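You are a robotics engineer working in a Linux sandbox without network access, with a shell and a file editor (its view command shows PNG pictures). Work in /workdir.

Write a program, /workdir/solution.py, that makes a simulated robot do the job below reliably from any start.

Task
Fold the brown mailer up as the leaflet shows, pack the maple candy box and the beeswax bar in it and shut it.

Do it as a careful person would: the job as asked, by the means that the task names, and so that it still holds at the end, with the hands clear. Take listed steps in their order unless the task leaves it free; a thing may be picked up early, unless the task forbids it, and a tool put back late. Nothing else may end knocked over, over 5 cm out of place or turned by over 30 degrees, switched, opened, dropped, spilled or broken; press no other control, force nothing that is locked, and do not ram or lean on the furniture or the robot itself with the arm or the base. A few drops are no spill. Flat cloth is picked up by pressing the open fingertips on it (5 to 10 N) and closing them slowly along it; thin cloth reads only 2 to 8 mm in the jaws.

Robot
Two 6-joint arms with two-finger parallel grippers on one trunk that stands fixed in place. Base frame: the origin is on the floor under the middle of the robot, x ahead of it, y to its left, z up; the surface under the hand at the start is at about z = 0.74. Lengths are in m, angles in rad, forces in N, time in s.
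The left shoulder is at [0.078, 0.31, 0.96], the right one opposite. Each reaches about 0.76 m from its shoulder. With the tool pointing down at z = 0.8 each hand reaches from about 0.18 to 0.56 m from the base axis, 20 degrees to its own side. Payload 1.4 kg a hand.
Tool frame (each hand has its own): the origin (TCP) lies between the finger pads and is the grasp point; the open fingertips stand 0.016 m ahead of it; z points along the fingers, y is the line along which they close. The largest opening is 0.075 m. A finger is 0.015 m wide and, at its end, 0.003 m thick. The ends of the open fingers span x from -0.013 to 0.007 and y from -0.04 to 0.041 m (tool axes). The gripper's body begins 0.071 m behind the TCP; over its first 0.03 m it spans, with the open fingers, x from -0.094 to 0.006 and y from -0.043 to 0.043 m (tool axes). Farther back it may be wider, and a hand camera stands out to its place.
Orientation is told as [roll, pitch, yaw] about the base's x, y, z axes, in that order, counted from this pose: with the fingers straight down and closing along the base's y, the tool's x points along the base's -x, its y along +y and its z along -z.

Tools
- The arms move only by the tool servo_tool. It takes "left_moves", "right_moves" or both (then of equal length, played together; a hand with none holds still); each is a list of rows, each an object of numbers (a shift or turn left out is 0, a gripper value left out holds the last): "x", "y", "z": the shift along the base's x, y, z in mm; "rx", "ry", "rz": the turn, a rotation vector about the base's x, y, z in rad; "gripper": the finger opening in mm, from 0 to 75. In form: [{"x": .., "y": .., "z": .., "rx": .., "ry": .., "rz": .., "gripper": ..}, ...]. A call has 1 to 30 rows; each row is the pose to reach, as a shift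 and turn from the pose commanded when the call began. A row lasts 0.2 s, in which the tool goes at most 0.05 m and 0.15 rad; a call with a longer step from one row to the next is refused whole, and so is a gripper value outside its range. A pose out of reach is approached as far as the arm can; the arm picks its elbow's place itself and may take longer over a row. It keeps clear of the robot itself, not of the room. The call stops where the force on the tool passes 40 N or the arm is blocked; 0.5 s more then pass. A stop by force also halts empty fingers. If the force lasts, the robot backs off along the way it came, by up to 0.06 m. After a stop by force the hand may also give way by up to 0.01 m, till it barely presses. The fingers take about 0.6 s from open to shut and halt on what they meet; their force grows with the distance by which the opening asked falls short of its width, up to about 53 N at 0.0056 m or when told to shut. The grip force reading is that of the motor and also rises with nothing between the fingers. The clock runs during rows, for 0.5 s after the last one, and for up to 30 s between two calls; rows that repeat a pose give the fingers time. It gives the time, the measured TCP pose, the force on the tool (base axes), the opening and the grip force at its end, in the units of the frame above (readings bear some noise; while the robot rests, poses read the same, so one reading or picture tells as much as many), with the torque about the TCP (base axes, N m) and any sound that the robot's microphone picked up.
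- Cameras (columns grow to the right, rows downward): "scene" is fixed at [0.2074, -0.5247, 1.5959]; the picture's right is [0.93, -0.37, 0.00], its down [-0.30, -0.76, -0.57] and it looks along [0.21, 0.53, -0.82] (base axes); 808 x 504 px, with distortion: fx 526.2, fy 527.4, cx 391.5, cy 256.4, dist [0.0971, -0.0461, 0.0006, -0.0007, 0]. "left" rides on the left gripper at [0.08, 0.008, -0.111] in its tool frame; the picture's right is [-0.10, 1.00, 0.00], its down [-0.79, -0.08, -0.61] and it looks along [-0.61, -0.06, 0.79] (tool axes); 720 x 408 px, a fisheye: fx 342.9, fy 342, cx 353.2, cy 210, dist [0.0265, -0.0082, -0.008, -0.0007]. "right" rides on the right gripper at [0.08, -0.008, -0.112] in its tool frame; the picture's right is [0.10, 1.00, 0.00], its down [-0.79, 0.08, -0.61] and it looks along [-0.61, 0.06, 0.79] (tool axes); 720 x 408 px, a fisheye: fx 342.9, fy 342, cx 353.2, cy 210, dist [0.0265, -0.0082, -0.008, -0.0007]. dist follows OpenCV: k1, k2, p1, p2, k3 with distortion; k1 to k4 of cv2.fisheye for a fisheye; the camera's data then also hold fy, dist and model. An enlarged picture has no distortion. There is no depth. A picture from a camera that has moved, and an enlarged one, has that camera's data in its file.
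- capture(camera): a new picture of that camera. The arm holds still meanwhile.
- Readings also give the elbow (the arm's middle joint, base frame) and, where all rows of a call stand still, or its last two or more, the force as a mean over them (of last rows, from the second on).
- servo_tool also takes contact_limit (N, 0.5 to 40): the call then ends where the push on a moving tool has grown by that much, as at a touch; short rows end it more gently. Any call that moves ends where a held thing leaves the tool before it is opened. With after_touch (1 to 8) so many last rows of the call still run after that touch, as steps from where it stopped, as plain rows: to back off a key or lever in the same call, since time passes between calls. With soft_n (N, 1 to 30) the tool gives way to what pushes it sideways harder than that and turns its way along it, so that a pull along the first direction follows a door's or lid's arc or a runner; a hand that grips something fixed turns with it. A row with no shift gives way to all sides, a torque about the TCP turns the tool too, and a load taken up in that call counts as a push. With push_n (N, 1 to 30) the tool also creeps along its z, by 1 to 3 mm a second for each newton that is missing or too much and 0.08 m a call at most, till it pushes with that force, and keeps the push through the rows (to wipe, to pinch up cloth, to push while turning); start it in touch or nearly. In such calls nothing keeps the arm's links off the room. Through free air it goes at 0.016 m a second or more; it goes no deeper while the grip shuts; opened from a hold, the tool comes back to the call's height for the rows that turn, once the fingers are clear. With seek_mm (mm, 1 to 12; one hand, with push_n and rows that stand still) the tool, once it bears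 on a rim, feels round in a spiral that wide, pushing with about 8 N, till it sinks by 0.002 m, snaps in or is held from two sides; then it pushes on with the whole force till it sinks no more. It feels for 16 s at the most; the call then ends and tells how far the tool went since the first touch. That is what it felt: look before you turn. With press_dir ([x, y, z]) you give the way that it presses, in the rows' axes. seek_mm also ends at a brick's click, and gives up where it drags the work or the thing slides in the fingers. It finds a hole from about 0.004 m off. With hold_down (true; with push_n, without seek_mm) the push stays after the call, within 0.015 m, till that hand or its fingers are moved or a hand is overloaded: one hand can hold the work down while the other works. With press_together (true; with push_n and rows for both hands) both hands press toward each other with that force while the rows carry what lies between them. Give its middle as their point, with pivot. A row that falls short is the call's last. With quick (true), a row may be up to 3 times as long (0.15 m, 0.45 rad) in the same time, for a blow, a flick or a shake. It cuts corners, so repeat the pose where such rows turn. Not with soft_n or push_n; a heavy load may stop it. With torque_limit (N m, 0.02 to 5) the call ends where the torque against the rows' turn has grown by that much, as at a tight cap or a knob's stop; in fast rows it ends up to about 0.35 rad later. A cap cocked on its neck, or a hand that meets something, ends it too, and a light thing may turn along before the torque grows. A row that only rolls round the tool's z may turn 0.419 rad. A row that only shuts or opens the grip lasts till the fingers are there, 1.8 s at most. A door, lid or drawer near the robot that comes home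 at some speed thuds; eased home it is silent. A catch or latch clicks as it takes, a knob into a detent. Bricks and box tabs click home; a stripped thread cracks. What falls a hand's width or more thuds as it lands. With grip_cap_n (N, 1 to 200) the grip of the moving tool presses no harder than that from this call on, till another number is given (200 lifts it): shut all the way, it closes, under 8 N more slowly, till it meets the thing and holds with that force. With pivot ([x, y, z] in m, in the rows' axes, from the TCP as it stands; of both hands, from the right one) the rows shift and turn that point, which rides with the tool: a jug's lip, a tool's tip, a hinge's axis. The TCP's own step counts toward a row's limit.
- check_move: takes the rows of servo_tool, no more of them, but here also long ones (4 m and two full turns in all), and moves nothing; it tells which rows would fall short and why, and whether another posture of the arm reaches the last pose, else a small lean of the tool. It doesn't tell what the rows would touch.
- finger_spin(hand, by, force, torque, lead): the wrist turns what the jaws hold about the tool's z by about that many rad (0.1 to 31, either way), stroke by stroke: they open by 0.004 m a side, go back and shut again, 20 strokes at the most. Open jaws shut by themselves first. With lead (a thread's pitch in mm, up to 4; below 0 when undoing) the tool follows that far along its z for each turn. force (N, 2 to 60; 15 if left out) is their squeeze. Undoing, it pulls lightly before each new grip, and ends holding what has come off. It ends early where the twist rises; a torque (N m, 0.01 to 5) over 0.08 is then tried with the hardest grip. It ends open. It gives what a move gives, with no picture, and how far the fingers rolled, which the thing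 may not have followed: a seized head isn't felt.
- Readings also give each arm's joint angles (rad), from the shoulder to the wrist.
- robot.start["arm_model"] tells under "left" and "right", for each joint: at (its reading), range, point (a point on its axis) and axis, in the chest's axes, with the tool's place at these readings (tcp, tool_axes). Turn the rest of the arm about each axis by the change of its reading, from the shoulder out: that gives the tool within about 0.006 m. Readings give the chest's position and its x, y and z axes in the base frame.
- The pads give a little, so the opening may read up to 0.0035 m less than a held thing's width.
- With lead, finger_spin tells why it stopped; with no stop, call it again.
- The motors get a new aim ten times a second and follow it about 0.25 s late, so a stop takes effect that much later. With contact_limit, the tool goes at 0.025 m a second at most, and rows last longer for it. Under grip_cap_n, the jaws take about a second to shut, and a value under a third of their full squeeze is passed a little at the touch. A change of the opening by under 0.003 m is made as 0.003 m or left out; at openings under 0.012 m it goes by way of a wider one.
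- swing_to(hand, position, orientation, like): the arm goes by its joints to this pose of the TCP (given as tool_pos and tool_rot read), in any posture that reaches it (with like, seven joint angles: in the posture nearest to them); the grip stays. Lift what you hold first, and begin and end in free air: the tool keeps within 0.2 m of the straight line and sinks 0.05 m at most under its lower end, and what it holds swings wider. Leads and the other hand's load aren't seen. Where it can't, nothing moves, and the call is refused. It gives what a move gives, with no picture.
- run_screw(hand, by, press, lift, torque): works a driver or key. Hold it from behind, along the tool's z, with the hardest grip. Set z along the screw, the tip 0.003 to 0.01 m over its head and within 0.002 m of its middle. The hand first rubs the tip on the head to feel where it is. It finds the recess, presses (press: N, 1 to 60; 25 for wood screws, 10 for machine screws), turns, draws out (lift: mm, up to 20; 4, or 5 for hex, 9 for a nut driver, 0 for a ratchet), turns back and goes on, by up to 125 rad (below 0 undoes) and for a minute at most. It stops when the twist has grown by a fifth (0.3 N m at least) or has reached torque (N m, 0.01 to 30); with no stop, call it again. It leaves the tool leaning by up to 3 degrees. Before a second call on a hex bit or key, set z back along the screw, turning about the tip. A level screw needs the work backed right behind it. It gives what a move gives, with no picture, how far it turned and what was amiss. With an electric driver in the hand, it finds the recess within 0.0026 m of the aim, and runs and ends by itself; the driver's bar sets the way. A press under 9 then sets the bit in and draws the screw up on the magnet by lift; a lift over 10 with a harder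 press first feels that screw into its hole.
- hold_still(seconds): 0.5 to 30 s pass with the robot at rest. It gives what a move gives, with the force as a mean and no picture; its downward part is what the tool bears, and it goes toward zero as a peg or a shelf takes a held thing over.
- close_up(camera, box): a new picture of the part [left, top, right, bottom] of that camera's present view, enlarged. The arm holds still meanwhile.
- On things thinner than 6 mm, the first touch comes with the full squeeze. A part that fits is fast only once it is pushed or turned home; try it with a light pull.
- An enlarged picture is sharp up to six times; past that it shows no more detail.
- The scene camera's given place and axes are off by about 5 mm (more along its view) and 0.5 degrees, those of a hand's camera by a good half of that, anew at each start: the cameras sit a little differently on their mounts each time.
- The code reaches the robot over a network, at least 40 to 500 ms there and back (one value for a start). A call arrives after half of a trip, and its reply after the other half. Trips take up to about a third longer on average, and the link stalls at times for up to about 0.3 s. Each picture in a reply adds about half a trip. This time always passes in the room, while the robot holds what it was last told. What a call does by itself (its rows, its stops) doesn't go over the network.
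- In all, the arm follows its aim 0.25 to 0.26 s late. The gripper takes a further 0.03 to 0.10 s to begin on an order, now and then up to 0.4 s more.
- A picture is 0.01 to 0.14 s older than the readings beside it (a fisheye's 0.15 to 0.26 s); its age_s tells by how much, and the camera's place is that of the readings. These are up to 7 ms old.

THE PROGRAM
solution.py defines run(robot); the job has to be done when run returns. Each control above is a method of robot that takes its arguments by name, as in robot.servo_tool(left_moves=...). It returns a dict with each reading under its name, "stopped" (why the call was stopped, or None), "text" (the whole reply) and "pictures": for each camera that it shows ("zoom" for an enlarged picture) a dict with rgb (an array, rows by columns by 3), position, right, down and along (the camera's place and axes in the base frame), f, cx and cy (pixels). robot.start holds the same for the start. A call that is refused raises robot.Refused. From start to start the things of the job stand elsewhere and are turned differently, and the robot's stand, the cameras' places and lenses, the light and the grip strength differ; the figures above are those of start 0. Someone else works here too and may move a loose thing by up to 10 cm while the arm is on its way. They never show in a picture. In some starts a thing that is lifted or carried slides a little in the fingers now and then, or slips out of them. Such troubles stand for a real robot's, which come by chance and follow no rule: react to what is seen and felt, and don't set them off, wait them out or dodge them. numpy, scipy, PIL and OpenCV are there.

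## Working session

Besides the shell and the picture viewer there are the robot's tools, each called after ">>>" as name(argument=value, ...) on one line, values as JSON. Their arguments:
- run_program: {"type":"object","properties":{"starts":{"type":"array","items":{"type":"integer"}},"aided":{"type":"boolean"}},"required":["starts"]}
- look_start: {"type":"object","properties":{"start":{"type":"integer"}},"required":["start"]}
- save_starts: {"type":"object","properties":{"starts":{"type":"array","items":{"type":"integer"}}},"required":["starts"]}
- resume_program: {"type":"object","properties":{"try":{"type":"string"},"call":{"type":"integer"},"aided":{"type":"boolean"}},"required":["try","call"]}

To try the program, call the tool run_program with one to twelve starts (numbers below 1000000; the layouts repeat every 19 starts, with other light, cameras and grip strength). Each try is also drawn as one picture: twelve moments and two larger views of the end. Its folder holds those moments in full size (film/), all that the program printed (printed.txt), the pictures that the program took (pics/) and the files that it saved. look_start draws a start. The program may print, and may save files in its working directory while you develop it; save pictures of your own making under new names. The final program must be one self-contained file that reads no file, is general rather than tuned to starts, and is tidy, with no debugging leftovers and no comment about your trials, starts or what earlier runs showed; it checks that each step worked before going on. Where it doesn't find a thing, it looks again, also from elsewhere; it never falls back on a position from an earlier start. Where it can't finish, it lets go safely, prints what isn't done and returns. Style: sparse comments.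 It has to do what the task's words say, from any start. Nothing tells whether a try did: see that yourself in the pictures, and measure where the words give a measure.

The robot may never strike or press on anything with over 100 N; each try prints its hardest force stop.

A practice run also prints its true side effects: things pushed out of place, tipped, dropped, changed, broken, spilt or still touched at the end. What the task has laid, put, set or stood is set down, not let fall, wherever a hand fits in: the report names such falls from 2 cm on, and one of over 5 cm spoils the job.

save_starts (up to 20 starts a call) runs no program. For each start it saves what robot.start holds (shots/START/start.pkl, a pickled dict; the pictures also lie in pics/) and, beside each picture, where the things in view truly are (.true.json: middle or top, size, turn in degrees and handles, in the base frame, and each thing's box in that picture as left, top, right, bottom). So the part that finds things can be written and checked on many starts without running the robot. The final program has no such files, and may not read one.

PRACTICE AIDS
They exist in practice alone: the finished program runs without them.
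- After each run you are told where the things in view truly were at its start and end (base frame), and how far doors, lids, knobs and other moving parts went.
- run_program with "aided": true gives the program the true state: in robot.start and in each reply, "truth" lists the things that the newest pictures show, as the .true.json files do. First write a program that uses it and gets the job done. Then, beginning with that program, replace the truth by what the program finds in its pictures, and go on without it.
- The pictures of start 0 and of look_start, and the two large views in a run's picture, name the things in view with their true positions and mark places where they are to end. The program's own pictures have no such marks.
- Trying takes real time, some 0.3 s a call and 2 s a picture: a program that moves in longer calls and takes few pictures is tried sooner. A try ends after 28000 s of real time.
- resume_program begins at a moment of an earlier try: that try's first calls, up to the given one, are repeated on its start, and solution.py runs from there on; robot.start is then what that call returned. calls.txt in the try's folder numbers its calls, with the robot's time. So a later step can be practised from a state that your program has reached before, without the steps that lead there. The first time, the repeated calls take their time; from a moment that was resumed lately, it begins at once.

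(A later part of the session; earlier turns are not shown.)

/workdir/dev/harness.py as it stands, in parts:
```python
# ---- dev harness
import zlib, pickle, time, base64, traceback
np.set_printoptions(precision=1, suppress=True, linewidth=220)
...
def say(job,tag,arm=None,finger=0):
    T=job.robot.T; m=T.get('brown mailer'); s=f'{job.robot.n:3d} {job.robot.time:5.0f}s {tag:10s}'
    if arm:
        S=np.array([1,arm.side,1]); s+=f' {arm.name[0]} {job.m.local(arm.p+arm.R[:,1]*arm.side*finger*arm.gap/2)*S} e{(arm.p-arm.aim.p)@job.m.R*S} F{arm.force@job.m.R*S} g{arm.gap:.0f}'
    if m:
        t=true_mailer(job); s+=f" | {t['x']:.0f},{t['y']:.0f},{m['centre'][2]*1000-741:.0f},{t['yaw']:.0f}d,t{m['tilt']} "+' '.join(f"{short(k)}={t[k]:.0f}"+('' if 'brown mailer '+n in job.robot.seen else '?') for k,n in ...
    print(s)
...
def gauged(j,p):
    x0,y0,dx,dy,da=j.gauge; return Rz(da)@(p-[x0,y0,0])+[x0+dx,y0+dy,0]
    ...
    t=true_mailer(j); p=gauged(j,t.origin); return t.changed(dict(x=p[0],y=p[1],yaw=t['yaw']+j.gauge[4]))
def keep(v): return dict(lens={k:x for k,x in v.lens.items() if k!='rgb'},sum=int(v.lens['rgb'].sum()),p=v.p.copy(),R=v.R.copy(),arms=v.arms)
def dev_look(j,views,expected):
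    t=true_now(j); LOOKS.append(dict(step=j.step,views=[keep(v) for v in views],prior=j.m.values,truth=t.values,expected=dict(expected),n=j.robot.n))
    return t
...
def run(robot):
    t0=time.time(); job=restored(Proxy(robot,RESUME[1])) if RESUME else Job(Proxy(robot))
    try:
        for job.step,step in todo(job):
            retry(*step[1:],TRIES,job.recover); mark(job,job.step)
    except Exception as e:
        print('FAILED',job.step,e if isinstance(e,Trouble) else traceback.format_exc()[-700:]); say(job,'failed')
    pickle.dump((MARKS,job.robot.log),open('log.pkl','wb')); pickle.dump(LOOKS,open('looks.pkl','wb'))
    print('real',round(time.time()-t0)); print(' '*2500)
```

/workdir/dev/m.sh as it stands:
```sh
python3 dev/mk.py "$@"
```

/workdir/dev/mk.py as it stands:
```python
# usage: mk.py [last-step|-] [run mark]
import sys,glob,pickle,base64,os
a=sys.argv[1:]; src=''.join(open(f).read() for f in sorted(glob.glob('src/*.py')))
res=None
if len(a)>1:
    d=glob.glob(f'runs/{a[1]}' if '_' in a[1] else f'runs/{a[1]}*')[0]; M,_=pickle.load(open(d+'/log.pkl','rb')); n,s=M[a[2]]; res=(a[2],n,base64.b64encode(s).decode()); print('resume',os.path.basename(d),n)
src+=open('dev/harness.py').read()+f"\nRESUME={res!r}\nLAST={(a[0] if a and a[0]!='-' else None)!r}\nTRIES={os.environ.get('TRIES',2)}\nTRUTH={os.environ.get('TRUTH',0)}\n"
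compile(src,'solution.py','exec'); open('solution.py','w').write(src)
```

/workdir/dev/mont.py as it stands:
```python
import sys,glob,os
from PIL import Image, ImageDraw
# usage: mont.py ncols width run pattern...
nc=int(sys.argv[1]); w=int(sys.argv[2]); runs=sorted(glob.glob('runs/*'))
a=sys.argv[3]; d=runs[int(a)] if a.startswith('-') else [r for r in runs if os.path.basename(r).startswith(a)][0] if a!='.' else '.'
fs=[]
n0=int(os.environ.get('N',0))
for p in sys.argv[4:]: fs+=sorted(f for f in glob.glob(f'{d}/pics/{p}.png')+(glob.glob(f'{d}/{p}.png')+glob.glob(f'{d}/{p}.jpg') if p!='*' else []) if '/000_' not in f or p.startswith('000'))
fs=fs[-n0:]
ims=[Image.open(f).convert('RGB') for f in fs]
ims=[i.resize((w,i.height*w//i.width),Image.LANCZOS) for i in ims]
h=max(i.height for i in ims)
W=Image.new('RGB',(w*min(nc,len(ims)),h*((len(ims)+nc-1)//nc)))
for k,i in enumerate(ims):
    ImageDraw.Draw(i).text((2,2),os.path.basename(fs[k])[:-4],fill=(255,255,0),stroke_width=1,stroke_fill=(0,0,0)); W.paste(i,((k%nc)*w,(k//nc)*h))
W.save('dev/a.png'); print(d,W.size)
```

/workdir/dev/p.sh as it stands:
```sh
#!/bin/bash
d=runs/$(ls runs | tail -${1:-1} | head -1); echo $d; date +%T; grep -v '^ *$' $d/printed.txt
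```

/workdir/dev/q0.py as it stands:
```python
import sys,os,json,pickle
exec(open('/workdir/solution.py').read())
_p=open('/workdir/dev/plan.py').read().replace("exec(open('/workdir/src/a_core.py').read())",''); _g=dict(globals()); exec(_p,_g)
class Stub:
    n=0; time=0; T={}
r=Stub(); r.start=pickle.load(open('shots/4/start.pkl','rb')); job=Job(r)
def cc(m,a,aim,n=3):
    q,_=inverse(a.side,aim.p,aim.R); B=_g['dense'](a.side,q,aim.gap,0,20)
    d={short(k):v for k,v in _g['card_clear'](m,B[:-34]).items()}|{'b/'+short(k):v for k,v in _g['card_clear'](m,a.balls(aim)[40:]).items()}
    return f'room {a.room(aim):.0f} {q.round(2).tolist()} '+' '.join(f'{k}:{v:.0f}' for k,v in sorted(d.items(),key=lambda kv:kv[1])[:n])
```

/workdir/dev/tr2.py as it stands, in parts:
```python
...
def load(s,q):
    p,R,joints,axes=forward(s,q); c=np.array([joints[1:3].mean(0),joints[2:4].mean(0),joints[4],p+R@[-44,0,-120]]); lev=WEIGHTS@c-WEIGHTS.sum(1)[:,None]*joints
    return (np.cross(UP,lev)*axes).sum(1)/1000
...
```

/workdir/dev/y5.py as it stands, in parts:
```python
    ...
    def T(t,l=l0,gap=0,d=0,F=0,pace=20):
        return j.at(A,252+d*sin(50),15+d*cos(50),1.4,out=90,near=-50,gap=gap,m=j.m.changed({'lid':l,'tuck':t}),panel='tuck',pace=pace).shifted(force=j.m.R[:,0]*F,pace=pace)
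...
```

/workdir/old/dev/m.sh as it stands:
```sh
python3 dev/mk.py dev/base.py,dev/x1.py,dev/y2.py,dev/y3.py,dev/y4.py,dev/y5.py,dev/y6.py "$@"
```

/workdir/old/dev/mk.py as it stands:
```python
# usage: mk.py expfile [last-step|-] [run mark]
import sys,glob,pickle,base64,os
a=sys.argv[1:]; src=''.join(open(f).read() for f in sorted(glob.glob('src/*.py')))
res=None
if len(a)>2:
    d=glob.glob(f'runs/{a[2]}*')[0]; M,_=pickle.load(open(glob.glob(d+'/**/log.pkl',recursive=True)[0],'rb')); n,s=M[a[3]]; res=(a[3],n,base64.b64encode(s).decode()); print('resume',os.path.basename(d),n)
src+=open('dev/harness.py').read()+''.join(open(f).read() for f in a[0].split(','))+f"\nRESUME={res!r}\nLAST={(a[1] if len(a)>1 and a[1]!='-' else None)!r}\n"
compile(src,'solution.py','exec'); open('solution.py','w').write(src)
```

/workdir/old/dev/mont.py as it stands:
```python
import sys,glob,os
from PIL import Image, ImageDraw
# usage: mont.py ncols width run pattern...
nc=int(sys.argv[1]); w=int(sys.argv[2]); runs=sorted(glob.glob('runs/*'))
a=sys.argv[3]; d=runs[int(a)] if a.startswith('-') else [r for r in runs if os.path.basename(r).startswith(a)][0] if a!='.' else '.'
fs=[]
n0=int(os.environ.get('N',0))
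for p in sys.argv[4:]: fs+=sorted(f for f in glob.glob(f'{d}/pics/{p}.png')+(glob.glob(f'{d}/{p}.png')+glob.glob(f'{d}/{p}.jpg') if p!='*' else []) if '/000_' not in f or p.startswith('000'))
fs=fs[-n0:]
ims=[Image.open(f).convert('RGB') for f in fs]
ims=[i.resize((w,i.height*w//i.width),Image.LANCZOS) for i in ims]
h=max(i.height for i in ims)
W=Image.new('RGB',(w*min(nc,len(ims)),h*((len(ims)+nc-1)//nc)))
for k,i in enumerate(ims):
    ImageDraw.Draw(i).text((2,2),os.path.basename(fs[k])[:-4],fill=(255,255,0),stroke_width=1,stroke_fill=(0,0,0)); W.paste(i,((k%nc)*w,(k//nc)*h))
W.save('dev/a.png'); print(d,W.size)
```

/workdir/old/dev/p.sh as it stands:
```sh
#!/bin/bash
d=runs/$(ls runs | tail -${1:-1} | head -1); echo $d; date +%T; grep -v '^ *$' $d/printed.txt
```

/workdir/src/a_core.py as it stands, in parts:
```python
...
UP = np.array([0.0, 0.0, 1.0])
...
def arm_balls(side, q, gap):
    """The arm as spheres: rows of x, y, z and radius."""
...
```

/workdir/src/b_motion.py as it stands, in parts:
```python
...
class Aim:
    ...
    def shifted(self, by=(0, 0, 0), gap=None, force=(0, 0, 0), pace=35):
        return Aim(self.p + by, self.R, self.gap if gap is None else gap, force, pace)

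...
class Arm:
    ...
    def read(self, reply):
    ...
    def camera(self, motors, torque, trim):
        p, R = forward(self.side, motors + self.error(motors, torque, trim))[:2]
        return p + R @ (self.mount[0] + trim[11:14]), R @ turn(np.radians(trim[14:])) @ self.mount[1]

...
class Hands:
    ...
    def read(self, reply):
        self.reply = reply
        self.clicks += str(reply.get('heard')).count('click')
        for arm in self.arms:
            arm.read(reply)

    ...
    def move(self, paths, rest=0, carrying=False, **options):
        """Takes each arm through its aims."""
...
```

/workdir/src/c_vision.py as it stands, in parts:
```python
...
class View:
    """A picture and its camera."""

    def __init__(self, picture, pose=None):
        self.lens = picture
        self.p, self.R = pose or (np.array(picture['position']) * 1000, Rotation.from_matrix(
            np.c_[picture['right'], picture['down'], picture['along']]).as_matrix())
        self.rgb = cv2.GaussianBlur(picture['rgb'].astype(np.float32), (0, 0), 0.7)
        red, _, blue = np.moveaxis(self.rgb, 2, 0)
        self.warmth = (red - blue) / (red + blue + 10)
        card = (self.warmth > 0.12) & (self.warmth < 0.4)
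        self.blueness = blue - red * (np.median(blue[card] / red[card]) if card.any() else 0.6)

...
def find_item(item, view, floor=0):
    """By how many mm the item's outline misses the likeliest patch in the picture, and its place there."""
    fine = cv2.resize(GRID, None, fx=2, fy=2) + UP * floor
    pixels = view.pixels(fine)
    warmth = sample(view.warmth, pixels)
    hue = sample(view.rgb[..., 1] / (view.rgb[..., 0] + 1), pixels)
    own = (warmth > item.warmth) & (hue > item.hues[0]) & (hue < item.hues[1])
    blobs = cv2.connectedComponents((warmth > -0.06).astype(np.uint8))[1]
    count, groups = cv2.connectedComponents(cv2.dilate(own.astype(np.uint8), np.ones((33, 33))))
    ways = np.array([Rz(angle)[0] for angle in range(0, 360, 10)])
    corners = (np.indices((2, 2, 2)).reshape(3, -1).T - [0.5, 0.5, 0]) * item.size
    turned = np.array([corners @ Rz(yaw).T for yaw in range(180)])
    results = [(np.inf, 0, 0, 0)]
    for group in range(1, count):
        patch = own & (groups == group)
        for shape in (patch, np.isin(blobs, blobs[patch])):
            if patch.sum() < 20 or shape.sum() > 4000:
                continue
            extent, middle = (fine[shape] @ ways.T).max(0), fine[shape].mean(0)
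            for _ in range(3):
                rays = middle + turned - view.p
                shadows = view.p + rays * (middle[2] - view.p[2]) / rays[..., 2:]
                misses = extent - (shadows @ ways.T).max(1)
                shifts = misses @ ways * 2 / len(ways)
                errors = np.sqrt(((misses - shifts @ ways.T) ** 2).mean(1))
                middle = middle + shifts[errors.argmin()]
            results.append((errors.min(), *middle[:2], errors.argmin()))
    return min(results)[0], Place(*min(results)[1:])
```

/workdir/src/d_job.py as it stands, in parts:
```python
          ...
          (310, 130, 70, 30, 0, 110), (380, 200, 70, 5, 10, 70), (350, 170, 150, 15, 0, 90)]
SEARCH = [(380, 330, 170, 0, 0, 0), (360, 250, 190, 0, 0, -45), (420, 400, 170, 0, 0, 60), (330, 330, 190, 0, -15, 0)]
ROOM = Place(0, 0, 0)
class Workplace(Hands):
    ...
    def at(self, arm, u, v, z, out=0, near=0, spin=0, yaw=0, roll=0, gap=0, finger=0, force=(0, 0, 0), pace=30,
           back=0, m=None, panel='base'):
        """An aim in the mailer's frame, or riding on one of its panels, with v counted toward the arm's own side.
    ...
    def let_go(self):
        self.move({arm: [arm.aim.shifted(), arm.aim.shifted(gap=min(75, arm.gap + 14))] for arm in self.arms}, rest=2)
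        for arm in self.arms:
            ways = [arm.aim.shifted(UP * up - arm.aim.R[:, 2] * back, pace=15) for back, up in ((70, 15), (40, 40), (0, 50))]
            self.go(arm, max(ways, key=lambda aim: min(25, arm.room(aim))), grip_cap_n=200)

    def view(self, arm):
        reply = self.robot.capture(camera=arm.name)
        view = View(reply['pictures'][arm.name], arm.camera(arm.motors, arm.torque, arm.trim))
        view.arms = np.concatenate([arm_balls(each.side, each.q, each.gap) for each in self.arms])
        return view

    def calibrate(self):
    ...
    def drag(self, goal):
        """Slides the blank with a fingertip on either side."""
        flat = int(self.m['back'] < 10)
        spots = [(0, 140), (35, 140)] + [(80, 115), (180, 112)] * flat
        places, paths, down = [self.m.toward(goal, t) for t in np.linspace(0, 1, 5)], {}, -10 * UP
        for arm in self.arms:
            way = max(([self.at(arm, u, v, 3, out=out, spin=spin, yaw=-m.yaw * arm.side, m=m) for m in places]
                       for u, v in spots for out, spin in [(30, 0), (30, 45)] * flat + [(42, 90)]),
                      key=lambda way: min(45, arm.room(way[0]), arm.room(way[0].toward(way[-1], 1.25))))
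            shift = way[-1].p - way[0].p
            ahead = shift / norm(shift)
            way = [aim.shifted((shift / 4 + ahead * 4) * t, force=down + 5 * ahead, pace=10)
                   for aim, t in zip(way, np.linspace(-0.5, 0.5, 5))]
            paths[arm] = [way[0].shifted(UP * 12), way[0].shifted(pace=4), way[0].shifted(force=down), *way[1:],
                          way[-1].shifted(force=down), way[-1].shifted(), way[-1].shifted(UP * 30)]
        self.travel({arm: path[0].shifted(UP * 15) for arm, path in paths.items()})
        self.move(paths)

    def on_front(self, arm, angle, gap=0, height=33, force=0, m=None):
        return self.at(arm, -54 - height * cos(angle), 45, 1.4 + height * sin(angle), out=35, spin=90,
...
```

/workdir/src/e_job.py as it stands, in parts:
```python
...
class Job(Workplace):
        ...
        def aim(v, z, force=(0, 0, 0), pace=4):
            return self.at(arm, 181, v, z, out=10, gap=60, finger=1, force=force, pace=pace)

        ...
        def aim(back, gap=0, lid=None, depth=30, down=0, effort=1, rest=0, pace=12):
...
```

```bash
cd /workdir; grep -A8 "= packC" runs/085_start5/printed.txt | cut -c1-150; grep -B7 -A6 "passed its limit" runs/085_start8/printed.txt | cut -c1-170; grep -h "item " runs/085_*/printed.txt | cut -c1-100; grep -c click runs/085_*/printed.txt; ls runs/085_start5/pics/*.png | tail -24 | xargs -n1 basename | tr '\n' ' '
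```

```text
282   609s = packC    | 377,-1,0,-1d,t0 
   item beesw err 3.6 near 25 out 0 at [ 460.4 -414.2] off [4.6 1.4] -1
   tight left room 13@2 arms 529@2 [0.08, 0.43, 1.52, 1.46, 1.55, 0.08]
   TROUBLE the beeswax bar is not to be seen
   tight left room 13@0 arms 529@0 [0.08, 0.43, 1.52, 1.46, 1.55, 0.08]
   tight left room -23@0 arms 529@0 [0.08, 0.42, 1.33, 1.54, 1.55, 0.08]
FAILED packB the left arm cannot reach
299   635s failed     | 377,-1,0,-1d,t0 
real 898
 74   128s touch      r [181.8 129.    0.8] e[ 0.6 -2.1  0.8] F[1.4 5.  0.8] g60 | 291,1,1,-16d,t0 
 75   131s lift       r [181.3 102.   46.8] e[ 0.2  1.3 -2.1] F[-1.6  6.3  5.3] g60 | 291,1,1,-16d,t0 Rw=60
 86   156s hold       l [-27.5  30.4   3.5] e[-2.5  5.4 -1.5] F[-0.3  3.  30.4] g55 | 291,1,0,-16d,t0 Rw=29
 87   160s pinch      r [178.7  94.6  23.9] e[ 0.7 -0.9 -1.2] F[-0.8 -1.2  1.9] g2 | 291,1,0,-16d,t0 Rw=51
 88   166s down       r [ 37.4 104.3 122. ] e[ 8.4 -2.   5. ] F[ 0.8  5.3 14.9] g2 | 291,1,0,-16d,t0 back=108 lid=-16 Rw=-12
 94   184s held       r [  8.2 104.9  97.8] e[ 1.1 -1.1  4. ] F[ 0.1 -0.2  8.4] g2 | 291,2,2,-16d,t1 back=145? lid=-54 Lbe=-21 Lo=-2 Rbe=-21 Rw=-14
102   197s = back     | 289,1,0,-18d,t0 back=81? lid=-28 Lbe=-8 Lo=0 Rbe=-8 Rw=-2
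   !! 104 ['stopped in row 18 (right hand): the force on the tool passed its limit at 60 N (the readings are from after the stop); the commanded pose is now the measured 
   TROUBLE an arm was stopped
   RETRY tip_forward 1
116   230s moved      | 358,2,2,-6d,t1 front=2? back=58 lid=-30? Lbe=-6 Rbe=-7 Rw=-4
124   246s moved      | 366,1,1,-5d,t0 front=0? back=61? lid=-28?
132   262s moved      | 368,1,1,-4d,t0 
140   278s moved      | 369,1,1,-4d,t0 
   item maple err 1.1 near 0 out 0 at [322.9 372.7] off [1.4 0.8] 1
   item beesw err 1.2 near 0 out 0 at [ 572.8 -389.3] off [-4.1 -3.1] 0
   item maple err 0.6 near 25 out 0 at [456.7 404.9] off [ 3.6 -2.4] 0
   item beesw err 1.7 near 25 out 0 at [ 458.3 -409.5] off [-4.  -0.9] 0
   item maple err 0.6 near 15 out 0 at [579.  353.2] off [ 3.4 -2.3] 0
   item beesw err 1.7 near 15 out 0 at [ 462.9 -201.1] off [-2.3  0.5] 0
   item maple err 0.6 near 25 out 0 at [460.4 408.2] off [ 2.9 -1.2] 0
   item beesw err 1.5 near 25 out 0 at [ 459.1 -414.5] off [-2.2  1.2] 0
   item maple err 0.6 near 15 out 0 at [542.6 309. ] off [-0.7  2.1] 0
   item beesw err 1.6 near 15 out 0 at [ 505.8 -149.4] off [2.  0.1] -1
   item maple err 0.7 near 25 out 0 at [458.1 408.7] off [-1.1  0.3] 0
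   item beesw err 3.6 near 25 out 0 at [ 460.4 -414.2] off [4.6 1.4] -1
   item maple err 0.6 near 15 out 0 at [400.2 361.8] off [ 0.6 -0.4] 0
   item beesw err 1.8 near 15 out 0 at [ 519.1 -282.3] off [-2.7 -0.1] 0
   item maple err 0.7 near 25 out 0 at [457.4 407.9] off [ 1.1 -1.5] 1
   item beesw err 1.5 near 25 out 0 at [ 460.3 -414.1] off [-1.2 -0.6] -1
   item maple err 0.9 near 15 out 0 at [564.6 226.2] off [-1.8  2.2] 0
   item beesw err 1.7 near 15 out 0 at [ 491.2 -398.9] off [1.7 1.6] -1
   item maple err 1.2 near 25 out 0 at [457.5 410.2] off [-3.4  1.4] 0
   item beesw err 30.4 near 25 out 0 at [ 430.  -443.6] off [38.9  0.1] -89
   item beesw err 1.8 near 25 out 0 at [ 394.2 -442.6] off [3.1 1. ] 0
runs/085_start1/printed.txt:2
runs/085_start3/printed.txt:2
runs/085_start5/printed.txt:2
runs/085_start6/printed.txt:2
runs/085_start8/printed.txt:2
276_left.png 277_right.png 279_left.png 280_right.png 299_left.png 300_right.png 302_left.png 303_right.png 308_left.png 314_left.png 318_left.png 321_left.png 322_right.png 324_left.png 325_right.png 330_right.png 332_left.png 333_right.png 335_left.png 336_right.png 338_left.png 339_right.png 341_left.png 342_right.png 
```

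```bash
cd /workdir && python3 dev/mont.py 3 560 085_start5 330_right 333_right 336_right 339_right 314_left 318_left; grep -A14 "140   278s" runs/085_start8/printed.txt | cut -c1-150 | head -5; grep -E "^far|gauge" runs/085_start8/printed.txt;  python3 - <<'E'
import pickle
M,L=pickle.load(open('runs/085_start8/log.pkl','rb'))
for n,name,r in L:
    if n in(103,104): print(n,{k:r[k] for k in r if k.startswith('right')})
E
```

```text
runs/085_start5 (1680, 634)
140   278s moved      | 369,1,1,-4d,t0 
149   294s hold       l [-73.1  29.4   5.3] e[ 4.9 -0.6  0.3] F[ 0.6 -0.3 20.2] g20 | 369,1,1,-4d,t0 
151   300s take wing  r [127.4 102.3 103.8] e[ 1.2  0.7 -0.5] F[2.4 0.2 0.2] g2 | 370,1,1,-3d,t0 back=58 lid=-26 Rw=35
153   309s up         r [-33.8 105.2 203.3] e[7.3 3.6 2.9] F[ 2.9  1.  -0.2] g2 | 347,2,44,-4d,t54 front=53 back=66 lid=-39 Lo=3 Rw=38
165   334s hold       l [13.3 63.9  2.9] e[-6.7  3.9 -2.1] F[-2.2  1.8 30.8] g10 | 386,3,0,-4d,t0 front=24 back=72 lid=-27 Lo=0 Rw=7?
gauge [282.  -75.    2.1   2.2  -0.5]
far 596.0 [np.float64(0.9), np.float64(1.5)]
103 {'right_tool_pos': [0.2542, -0.1485, 0.7891], 'right_tool_rot': [-0.044, -0.772, 1.602], 'right_wrist_force': [1.0, -0.4, 1.2], 'right_ft_torque': [-0.01, 0.05, 0.04], 'right_finger_gap': 0.0, 'right_gripper_force': 39.0, 'right_joint angles': [0.34, 0.089, 0.0, 2.738, -0.028, 0.862, -1.117], 'right_elbow': [0.1009, -0.2851, 1.2229], "right joints allow a turn about the tool's z of": [0.873, -0.698]}
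104 {'right_tool_pos': [0.3165, -0.1616, 0.7607], 'right_tool_rot': [0.108, -0.749, 1.442], 'right_wrist_force': [0.2, -0.8, 0.6], 'right_ft_torque': [0.04, 0.04, 0.03], 'right_finger_gap': 0.0, 'right_gripper_force': 0.1, 'right_joint angles': [0.211, 0.421, 0.0, 2.421, 0.133, 0.831, -1.208], 'right_elbow': [0.185, -0.2731, 1.201], "right joints allow a turn about the tool's z of": [3.491, -0.698]}
```

View /workdir/dev/a.png

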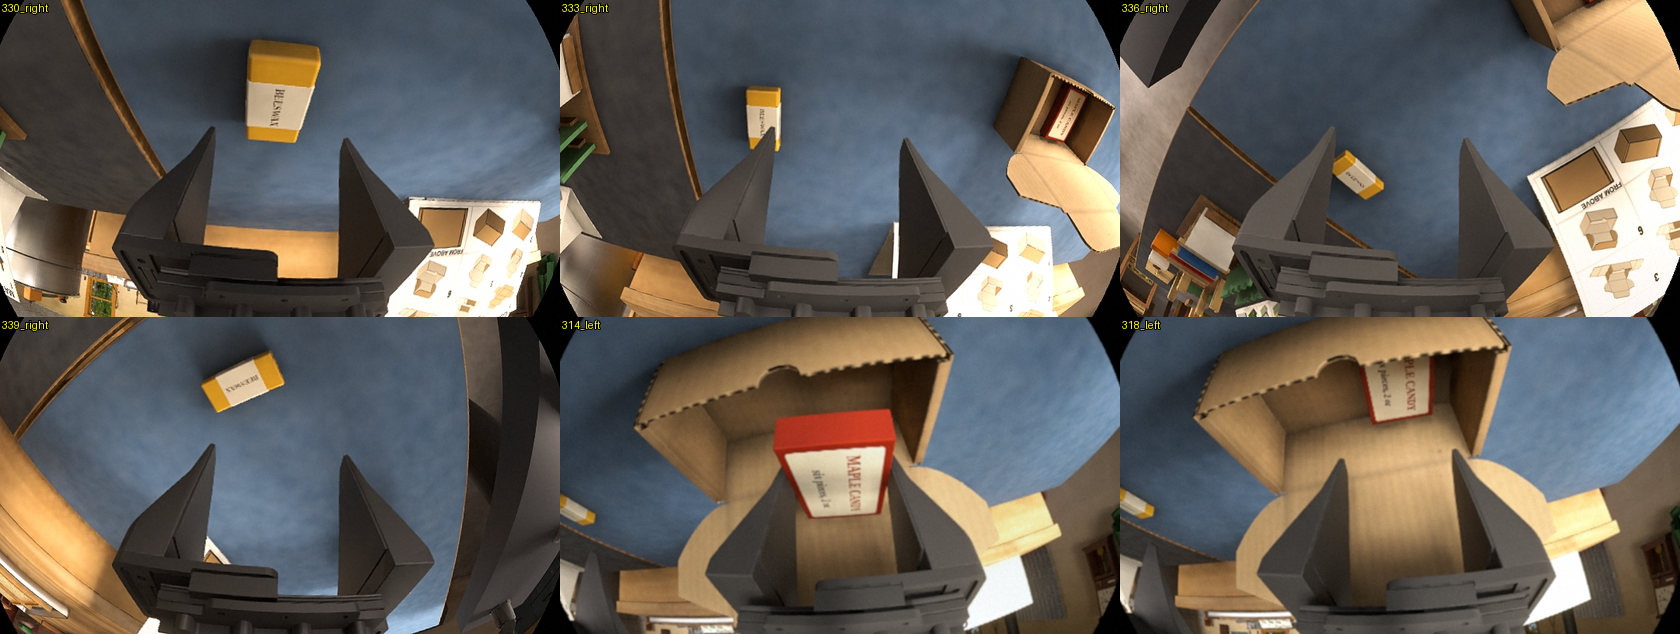

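```bash
cd /workdir && cp src/d_job.py /tmp/d_job.bak && python3 - <<'E'
p='src/d_job.py'; s=open(p).read()
s=s.replace("""        self.move(paths)

    def on_front""","""        for i in range(10):
            self.move({a: p[i:i+1] for a, p in paths.items()})
            if 1<i<8: say(self, 'leg', self.right); say(self, 'leg', self.left)
            if i in (2,4,5): self.robot.capture(camera='scene')
        if self.robot.n>125: 1/0

    def on_front""")
open(p,'w').write(s)
E
dev/m.sh front 085_start8 back; cp /tmp/d_job.bak src/d_job.py
```

```text
resume 085_start8 102
```

>>> resume_program(try="085_start8", call=102, aided=true)

```text
start 8: the program ran to its end; ended at 305 s after 50 calls; force stops 0; side effects: none; picture: runs/086_start8/film.png
truly, at the start (base frame, m): brown mailer middle [0.282, -0.075, 0.741], turned -76.0 degrees; maple candy box middle [0.562, 0.224, 0.749], turned 131.0 degrees; brown mailer inside top [0.286, -0.075, 0.743], turned -76.0 degrees; beeswax bar middle [0.49, -0.401, 0.748], turned -177.0 degrees; brown mailer right inner wall middle [0.327, -0.259, 0.741], turned to 0.0 degrees (shut 90.0, open 0.0); brown mailer right wall top middle [0.319, -0.226, 0.741], turned to 0.0 degrees (shut 90.0, open 0.0); brown mailer right outer wall middle [0.31, -0.192, 0.741], turned to -0.0 degrees (shut 90.0, open 0.0); brown mailer right back ear middle [0.39, -0.161, 0.741], turned to 0.0 degrees (shut 90.0, open 0.0); brown mailer right front ear middle [0.226, -0.201, 0.741], turned to -0.0 degrees (shut 90.0, open 0.0); brown mailer right lid wing middle [0.471, -0.133, 0.741], turned to 0.0 degrees (shut 90.0, open 0.0); brown mailer back wall middle [0.365, -0.055, 0.741], turned to -0.0 degrees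 (shut 90.0, open 0.0); brown mailer lid middle [0.447, -0.035, 0.741], turned to -0.0 degrees (shut 90.0, open 0.0); brown mailer front wall middle [0.199, -0.096, 0.741], turned to 0.0 degrees (shut 90.0, open 0.0); brown mailer tuck flap middle [0.525, -0.016, 0.741], turned to -0.0 degrees (shut 90.0, open 0.0); leaflet middle [0.687, -0.101, 0.873], turned -93.0 degrees; brown mailer left inner wall middle [0.237, 0.108, 0.741], turned to 0.0 degrees (shut 90.0, open 0.0)
truly, at the end (base frame, m): brown mailer middle [0.404, 0.013, 0.741], turned -100.0 degrees; maple candy box middle [0.455, 0.408, 0.749], turned -179.0 degrees; brown mailer inside top [0.408, 0.012, 0.743], turned -100.0 degrees; beeswax bar middle [0.458, -0.415, 0.748], turned -180.0 degrees; brown mailer right lid wing middle [0.479, -0.102, 0.848], turned to 6.6 degrees (shut 90.0, open 0.0); brown mailer left lid wing middle [0.516, 0.095, 0.846], turned to 0.1 degrees (shut 90.0, open 0.0); brown mailer left inner wall middle [0.437, 0.199, 0.742], turned to 0.6 degrees (shut 90.0, open 0.0); brown mailer right inner wall middle [0.371, -0.173, 0.741], turned to 0.0 degrees (shut 90.0, open 0.0); brown mailer right back ear middle [0.447, -0.105, 0.77], turned to -8.1 degrees (shut 90.0, open 0.0); brown mailer right wall top middle [0.377, -0.139, 0.742], turned to -0.0 degrees (shut 90.0, open 0.0); brown mailer left wall top middle [0.431, 0.166, 0.742], turned to 0.9 degrees (shut 90.0, open 0.0); brown mailer left back ear middle [0.485, 0.109, 0.77], turned to -8.1 degrees (shut 90.0, open 0.0); brown mailer right outer wall middle [0.383, -0.105, 0.742], turned to 0.0 degrees (shut 90.0, open 0.0); brown mailer right front ear middle [0.324, -0.082, 0.771], turned to -16.1 degrees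 (shut 90.0, open 0.0); brown mailer left outer wall middle [0.425, 0.131, 0.742], turned to 0.0 degrees (shut 90.0, open 0.0); brown mailer left front ear middle [0.362, 0.13, 0.771], turned to -16.1 degrees (shut 90.0, open 0.0)
truly, parts that move: brown mailer right inner wall turns from 90 (shut) to 0 (open) degrees: 0 at the start, 0 to 0 on the way, 0 at the end; brown mailer right wall top turns from 90 (shut) to 0 (open) degrees: 0 at the start, 0 to 0.3 on the way, -0 at the end; brown mailer right outer wall turns from 90 (shut) to 0 (open) degrees: -0 at the start, -0 to 0.9 on the way, 0 at the end; brown mailer right back ear turns from 90 (shut) to 0 (open) degrees: 0 at the start, -22.4 to 0 on the way, -8.1 at the end; brown mailer right front ear turns from 90 (shut) to 0 (open) degrees: -0 at the start, -33.7 to 0.9 on the way, -16.1 at the end; brown mailer right lid wing turns from 90 (shut) to 0 (open) degrees: 0 at the start, -14.5 to 60.1 on the way, 6.6 at the end; brown mailer back wall turns from 90 (shut) to 0 (open) degrees: -0 at the start, -0 to 108.1 on the way, 79 at the end; brown mailer lid turns from 90 (shut) to 0 (open) degrees: -0 at the start, -56.5 to -0 on the way, -24.5 at the end
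```

```bash
cd /workdir && dev/p.sh | grep -E "leg|!!|moved" | cut -c1-140;  N=3 python3 dev/mont.py 3 640 -1 '*_scene'
```

```text
106   204s leg        r [ 15.7 147.1   5.6] e[-0.9  0.8  2.6] F[ 0.8  5.2 22.9] g0 | 289,1,1,-18d,t0 back=80? lid=-28? Lbe=-8 Rbe=-8 Rw=-2
106   204s leg        l [ -7.3 137.8   7.6] e[0.2 1.  4.6] F[-2.4  3.8 19.9] g0 | 289,1,1,-18d,t0 
108   206s leg        r [ 17.4 149.1   5.2] e[-41.9  15.9   2.2] F[-7.8  6.4 22.2] g0 | 289,1,1,-18d,t0 
108   206s leg        l [ -7.1 137.7   7.3] e[-14.5  -6.9   4.3] F[-8.7 -1.5 18.7] g0 | 289,1,1,-18d,t0 
109   208s leg        r [ 56.2 135.9   5.4] e[-45.5  16.6   2.4] F[-8.7  7.3 19.8] g0 | 321,3,1,-15d,t0 back=78?
109   208s leg        l [ 18.  151.8   7. ] e[-4.3  0.3  4. ] F[-8.3  0.1 16.8] g0 | 321,3,1,-15d,t0 
111   210s leg        r [102.1 122.1   5.9] e[-41.7  17.6   2.9] F[-8.   6.1 18.4] g0 | 355,4,0,-11d,t0 
111   210s leg        l [ 39.6 163.1   7.3] e[2.2 5.7 4.3] F[-5.7  0.7 14.3] g0 | 355,4,0,-11d,t0 
113   212s leg        r [155.9 105.8   5.8] e[-29.6  16.9   2.8] F[-7.   6.5 18.6] g0 | 387,4,0,-5d,t0 back=75?
113   212s leg        l [ 57.5 171.1   7.1] e[4.8 8.5 4.1] F[-6.5  0.3 14.7] g0 | 387,4,0,-5d,t0 
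114   213s leg        r [156.1 104.9   5.6] e[-29.4  16.    2.6] F[-4.1  3.8 18. ] g0 | 387,4,1,-5d,t0 
114   213s leg        l [ 58.7 171.1   7.5] e[6.  8.5 4.5] F[-1.6  2.5 14.5] g0 | 387,4,1,-5d,t0 
116   215s moved      | 388,4,1,-4d,t0 
runs/086_start8 (1920, 399)
```

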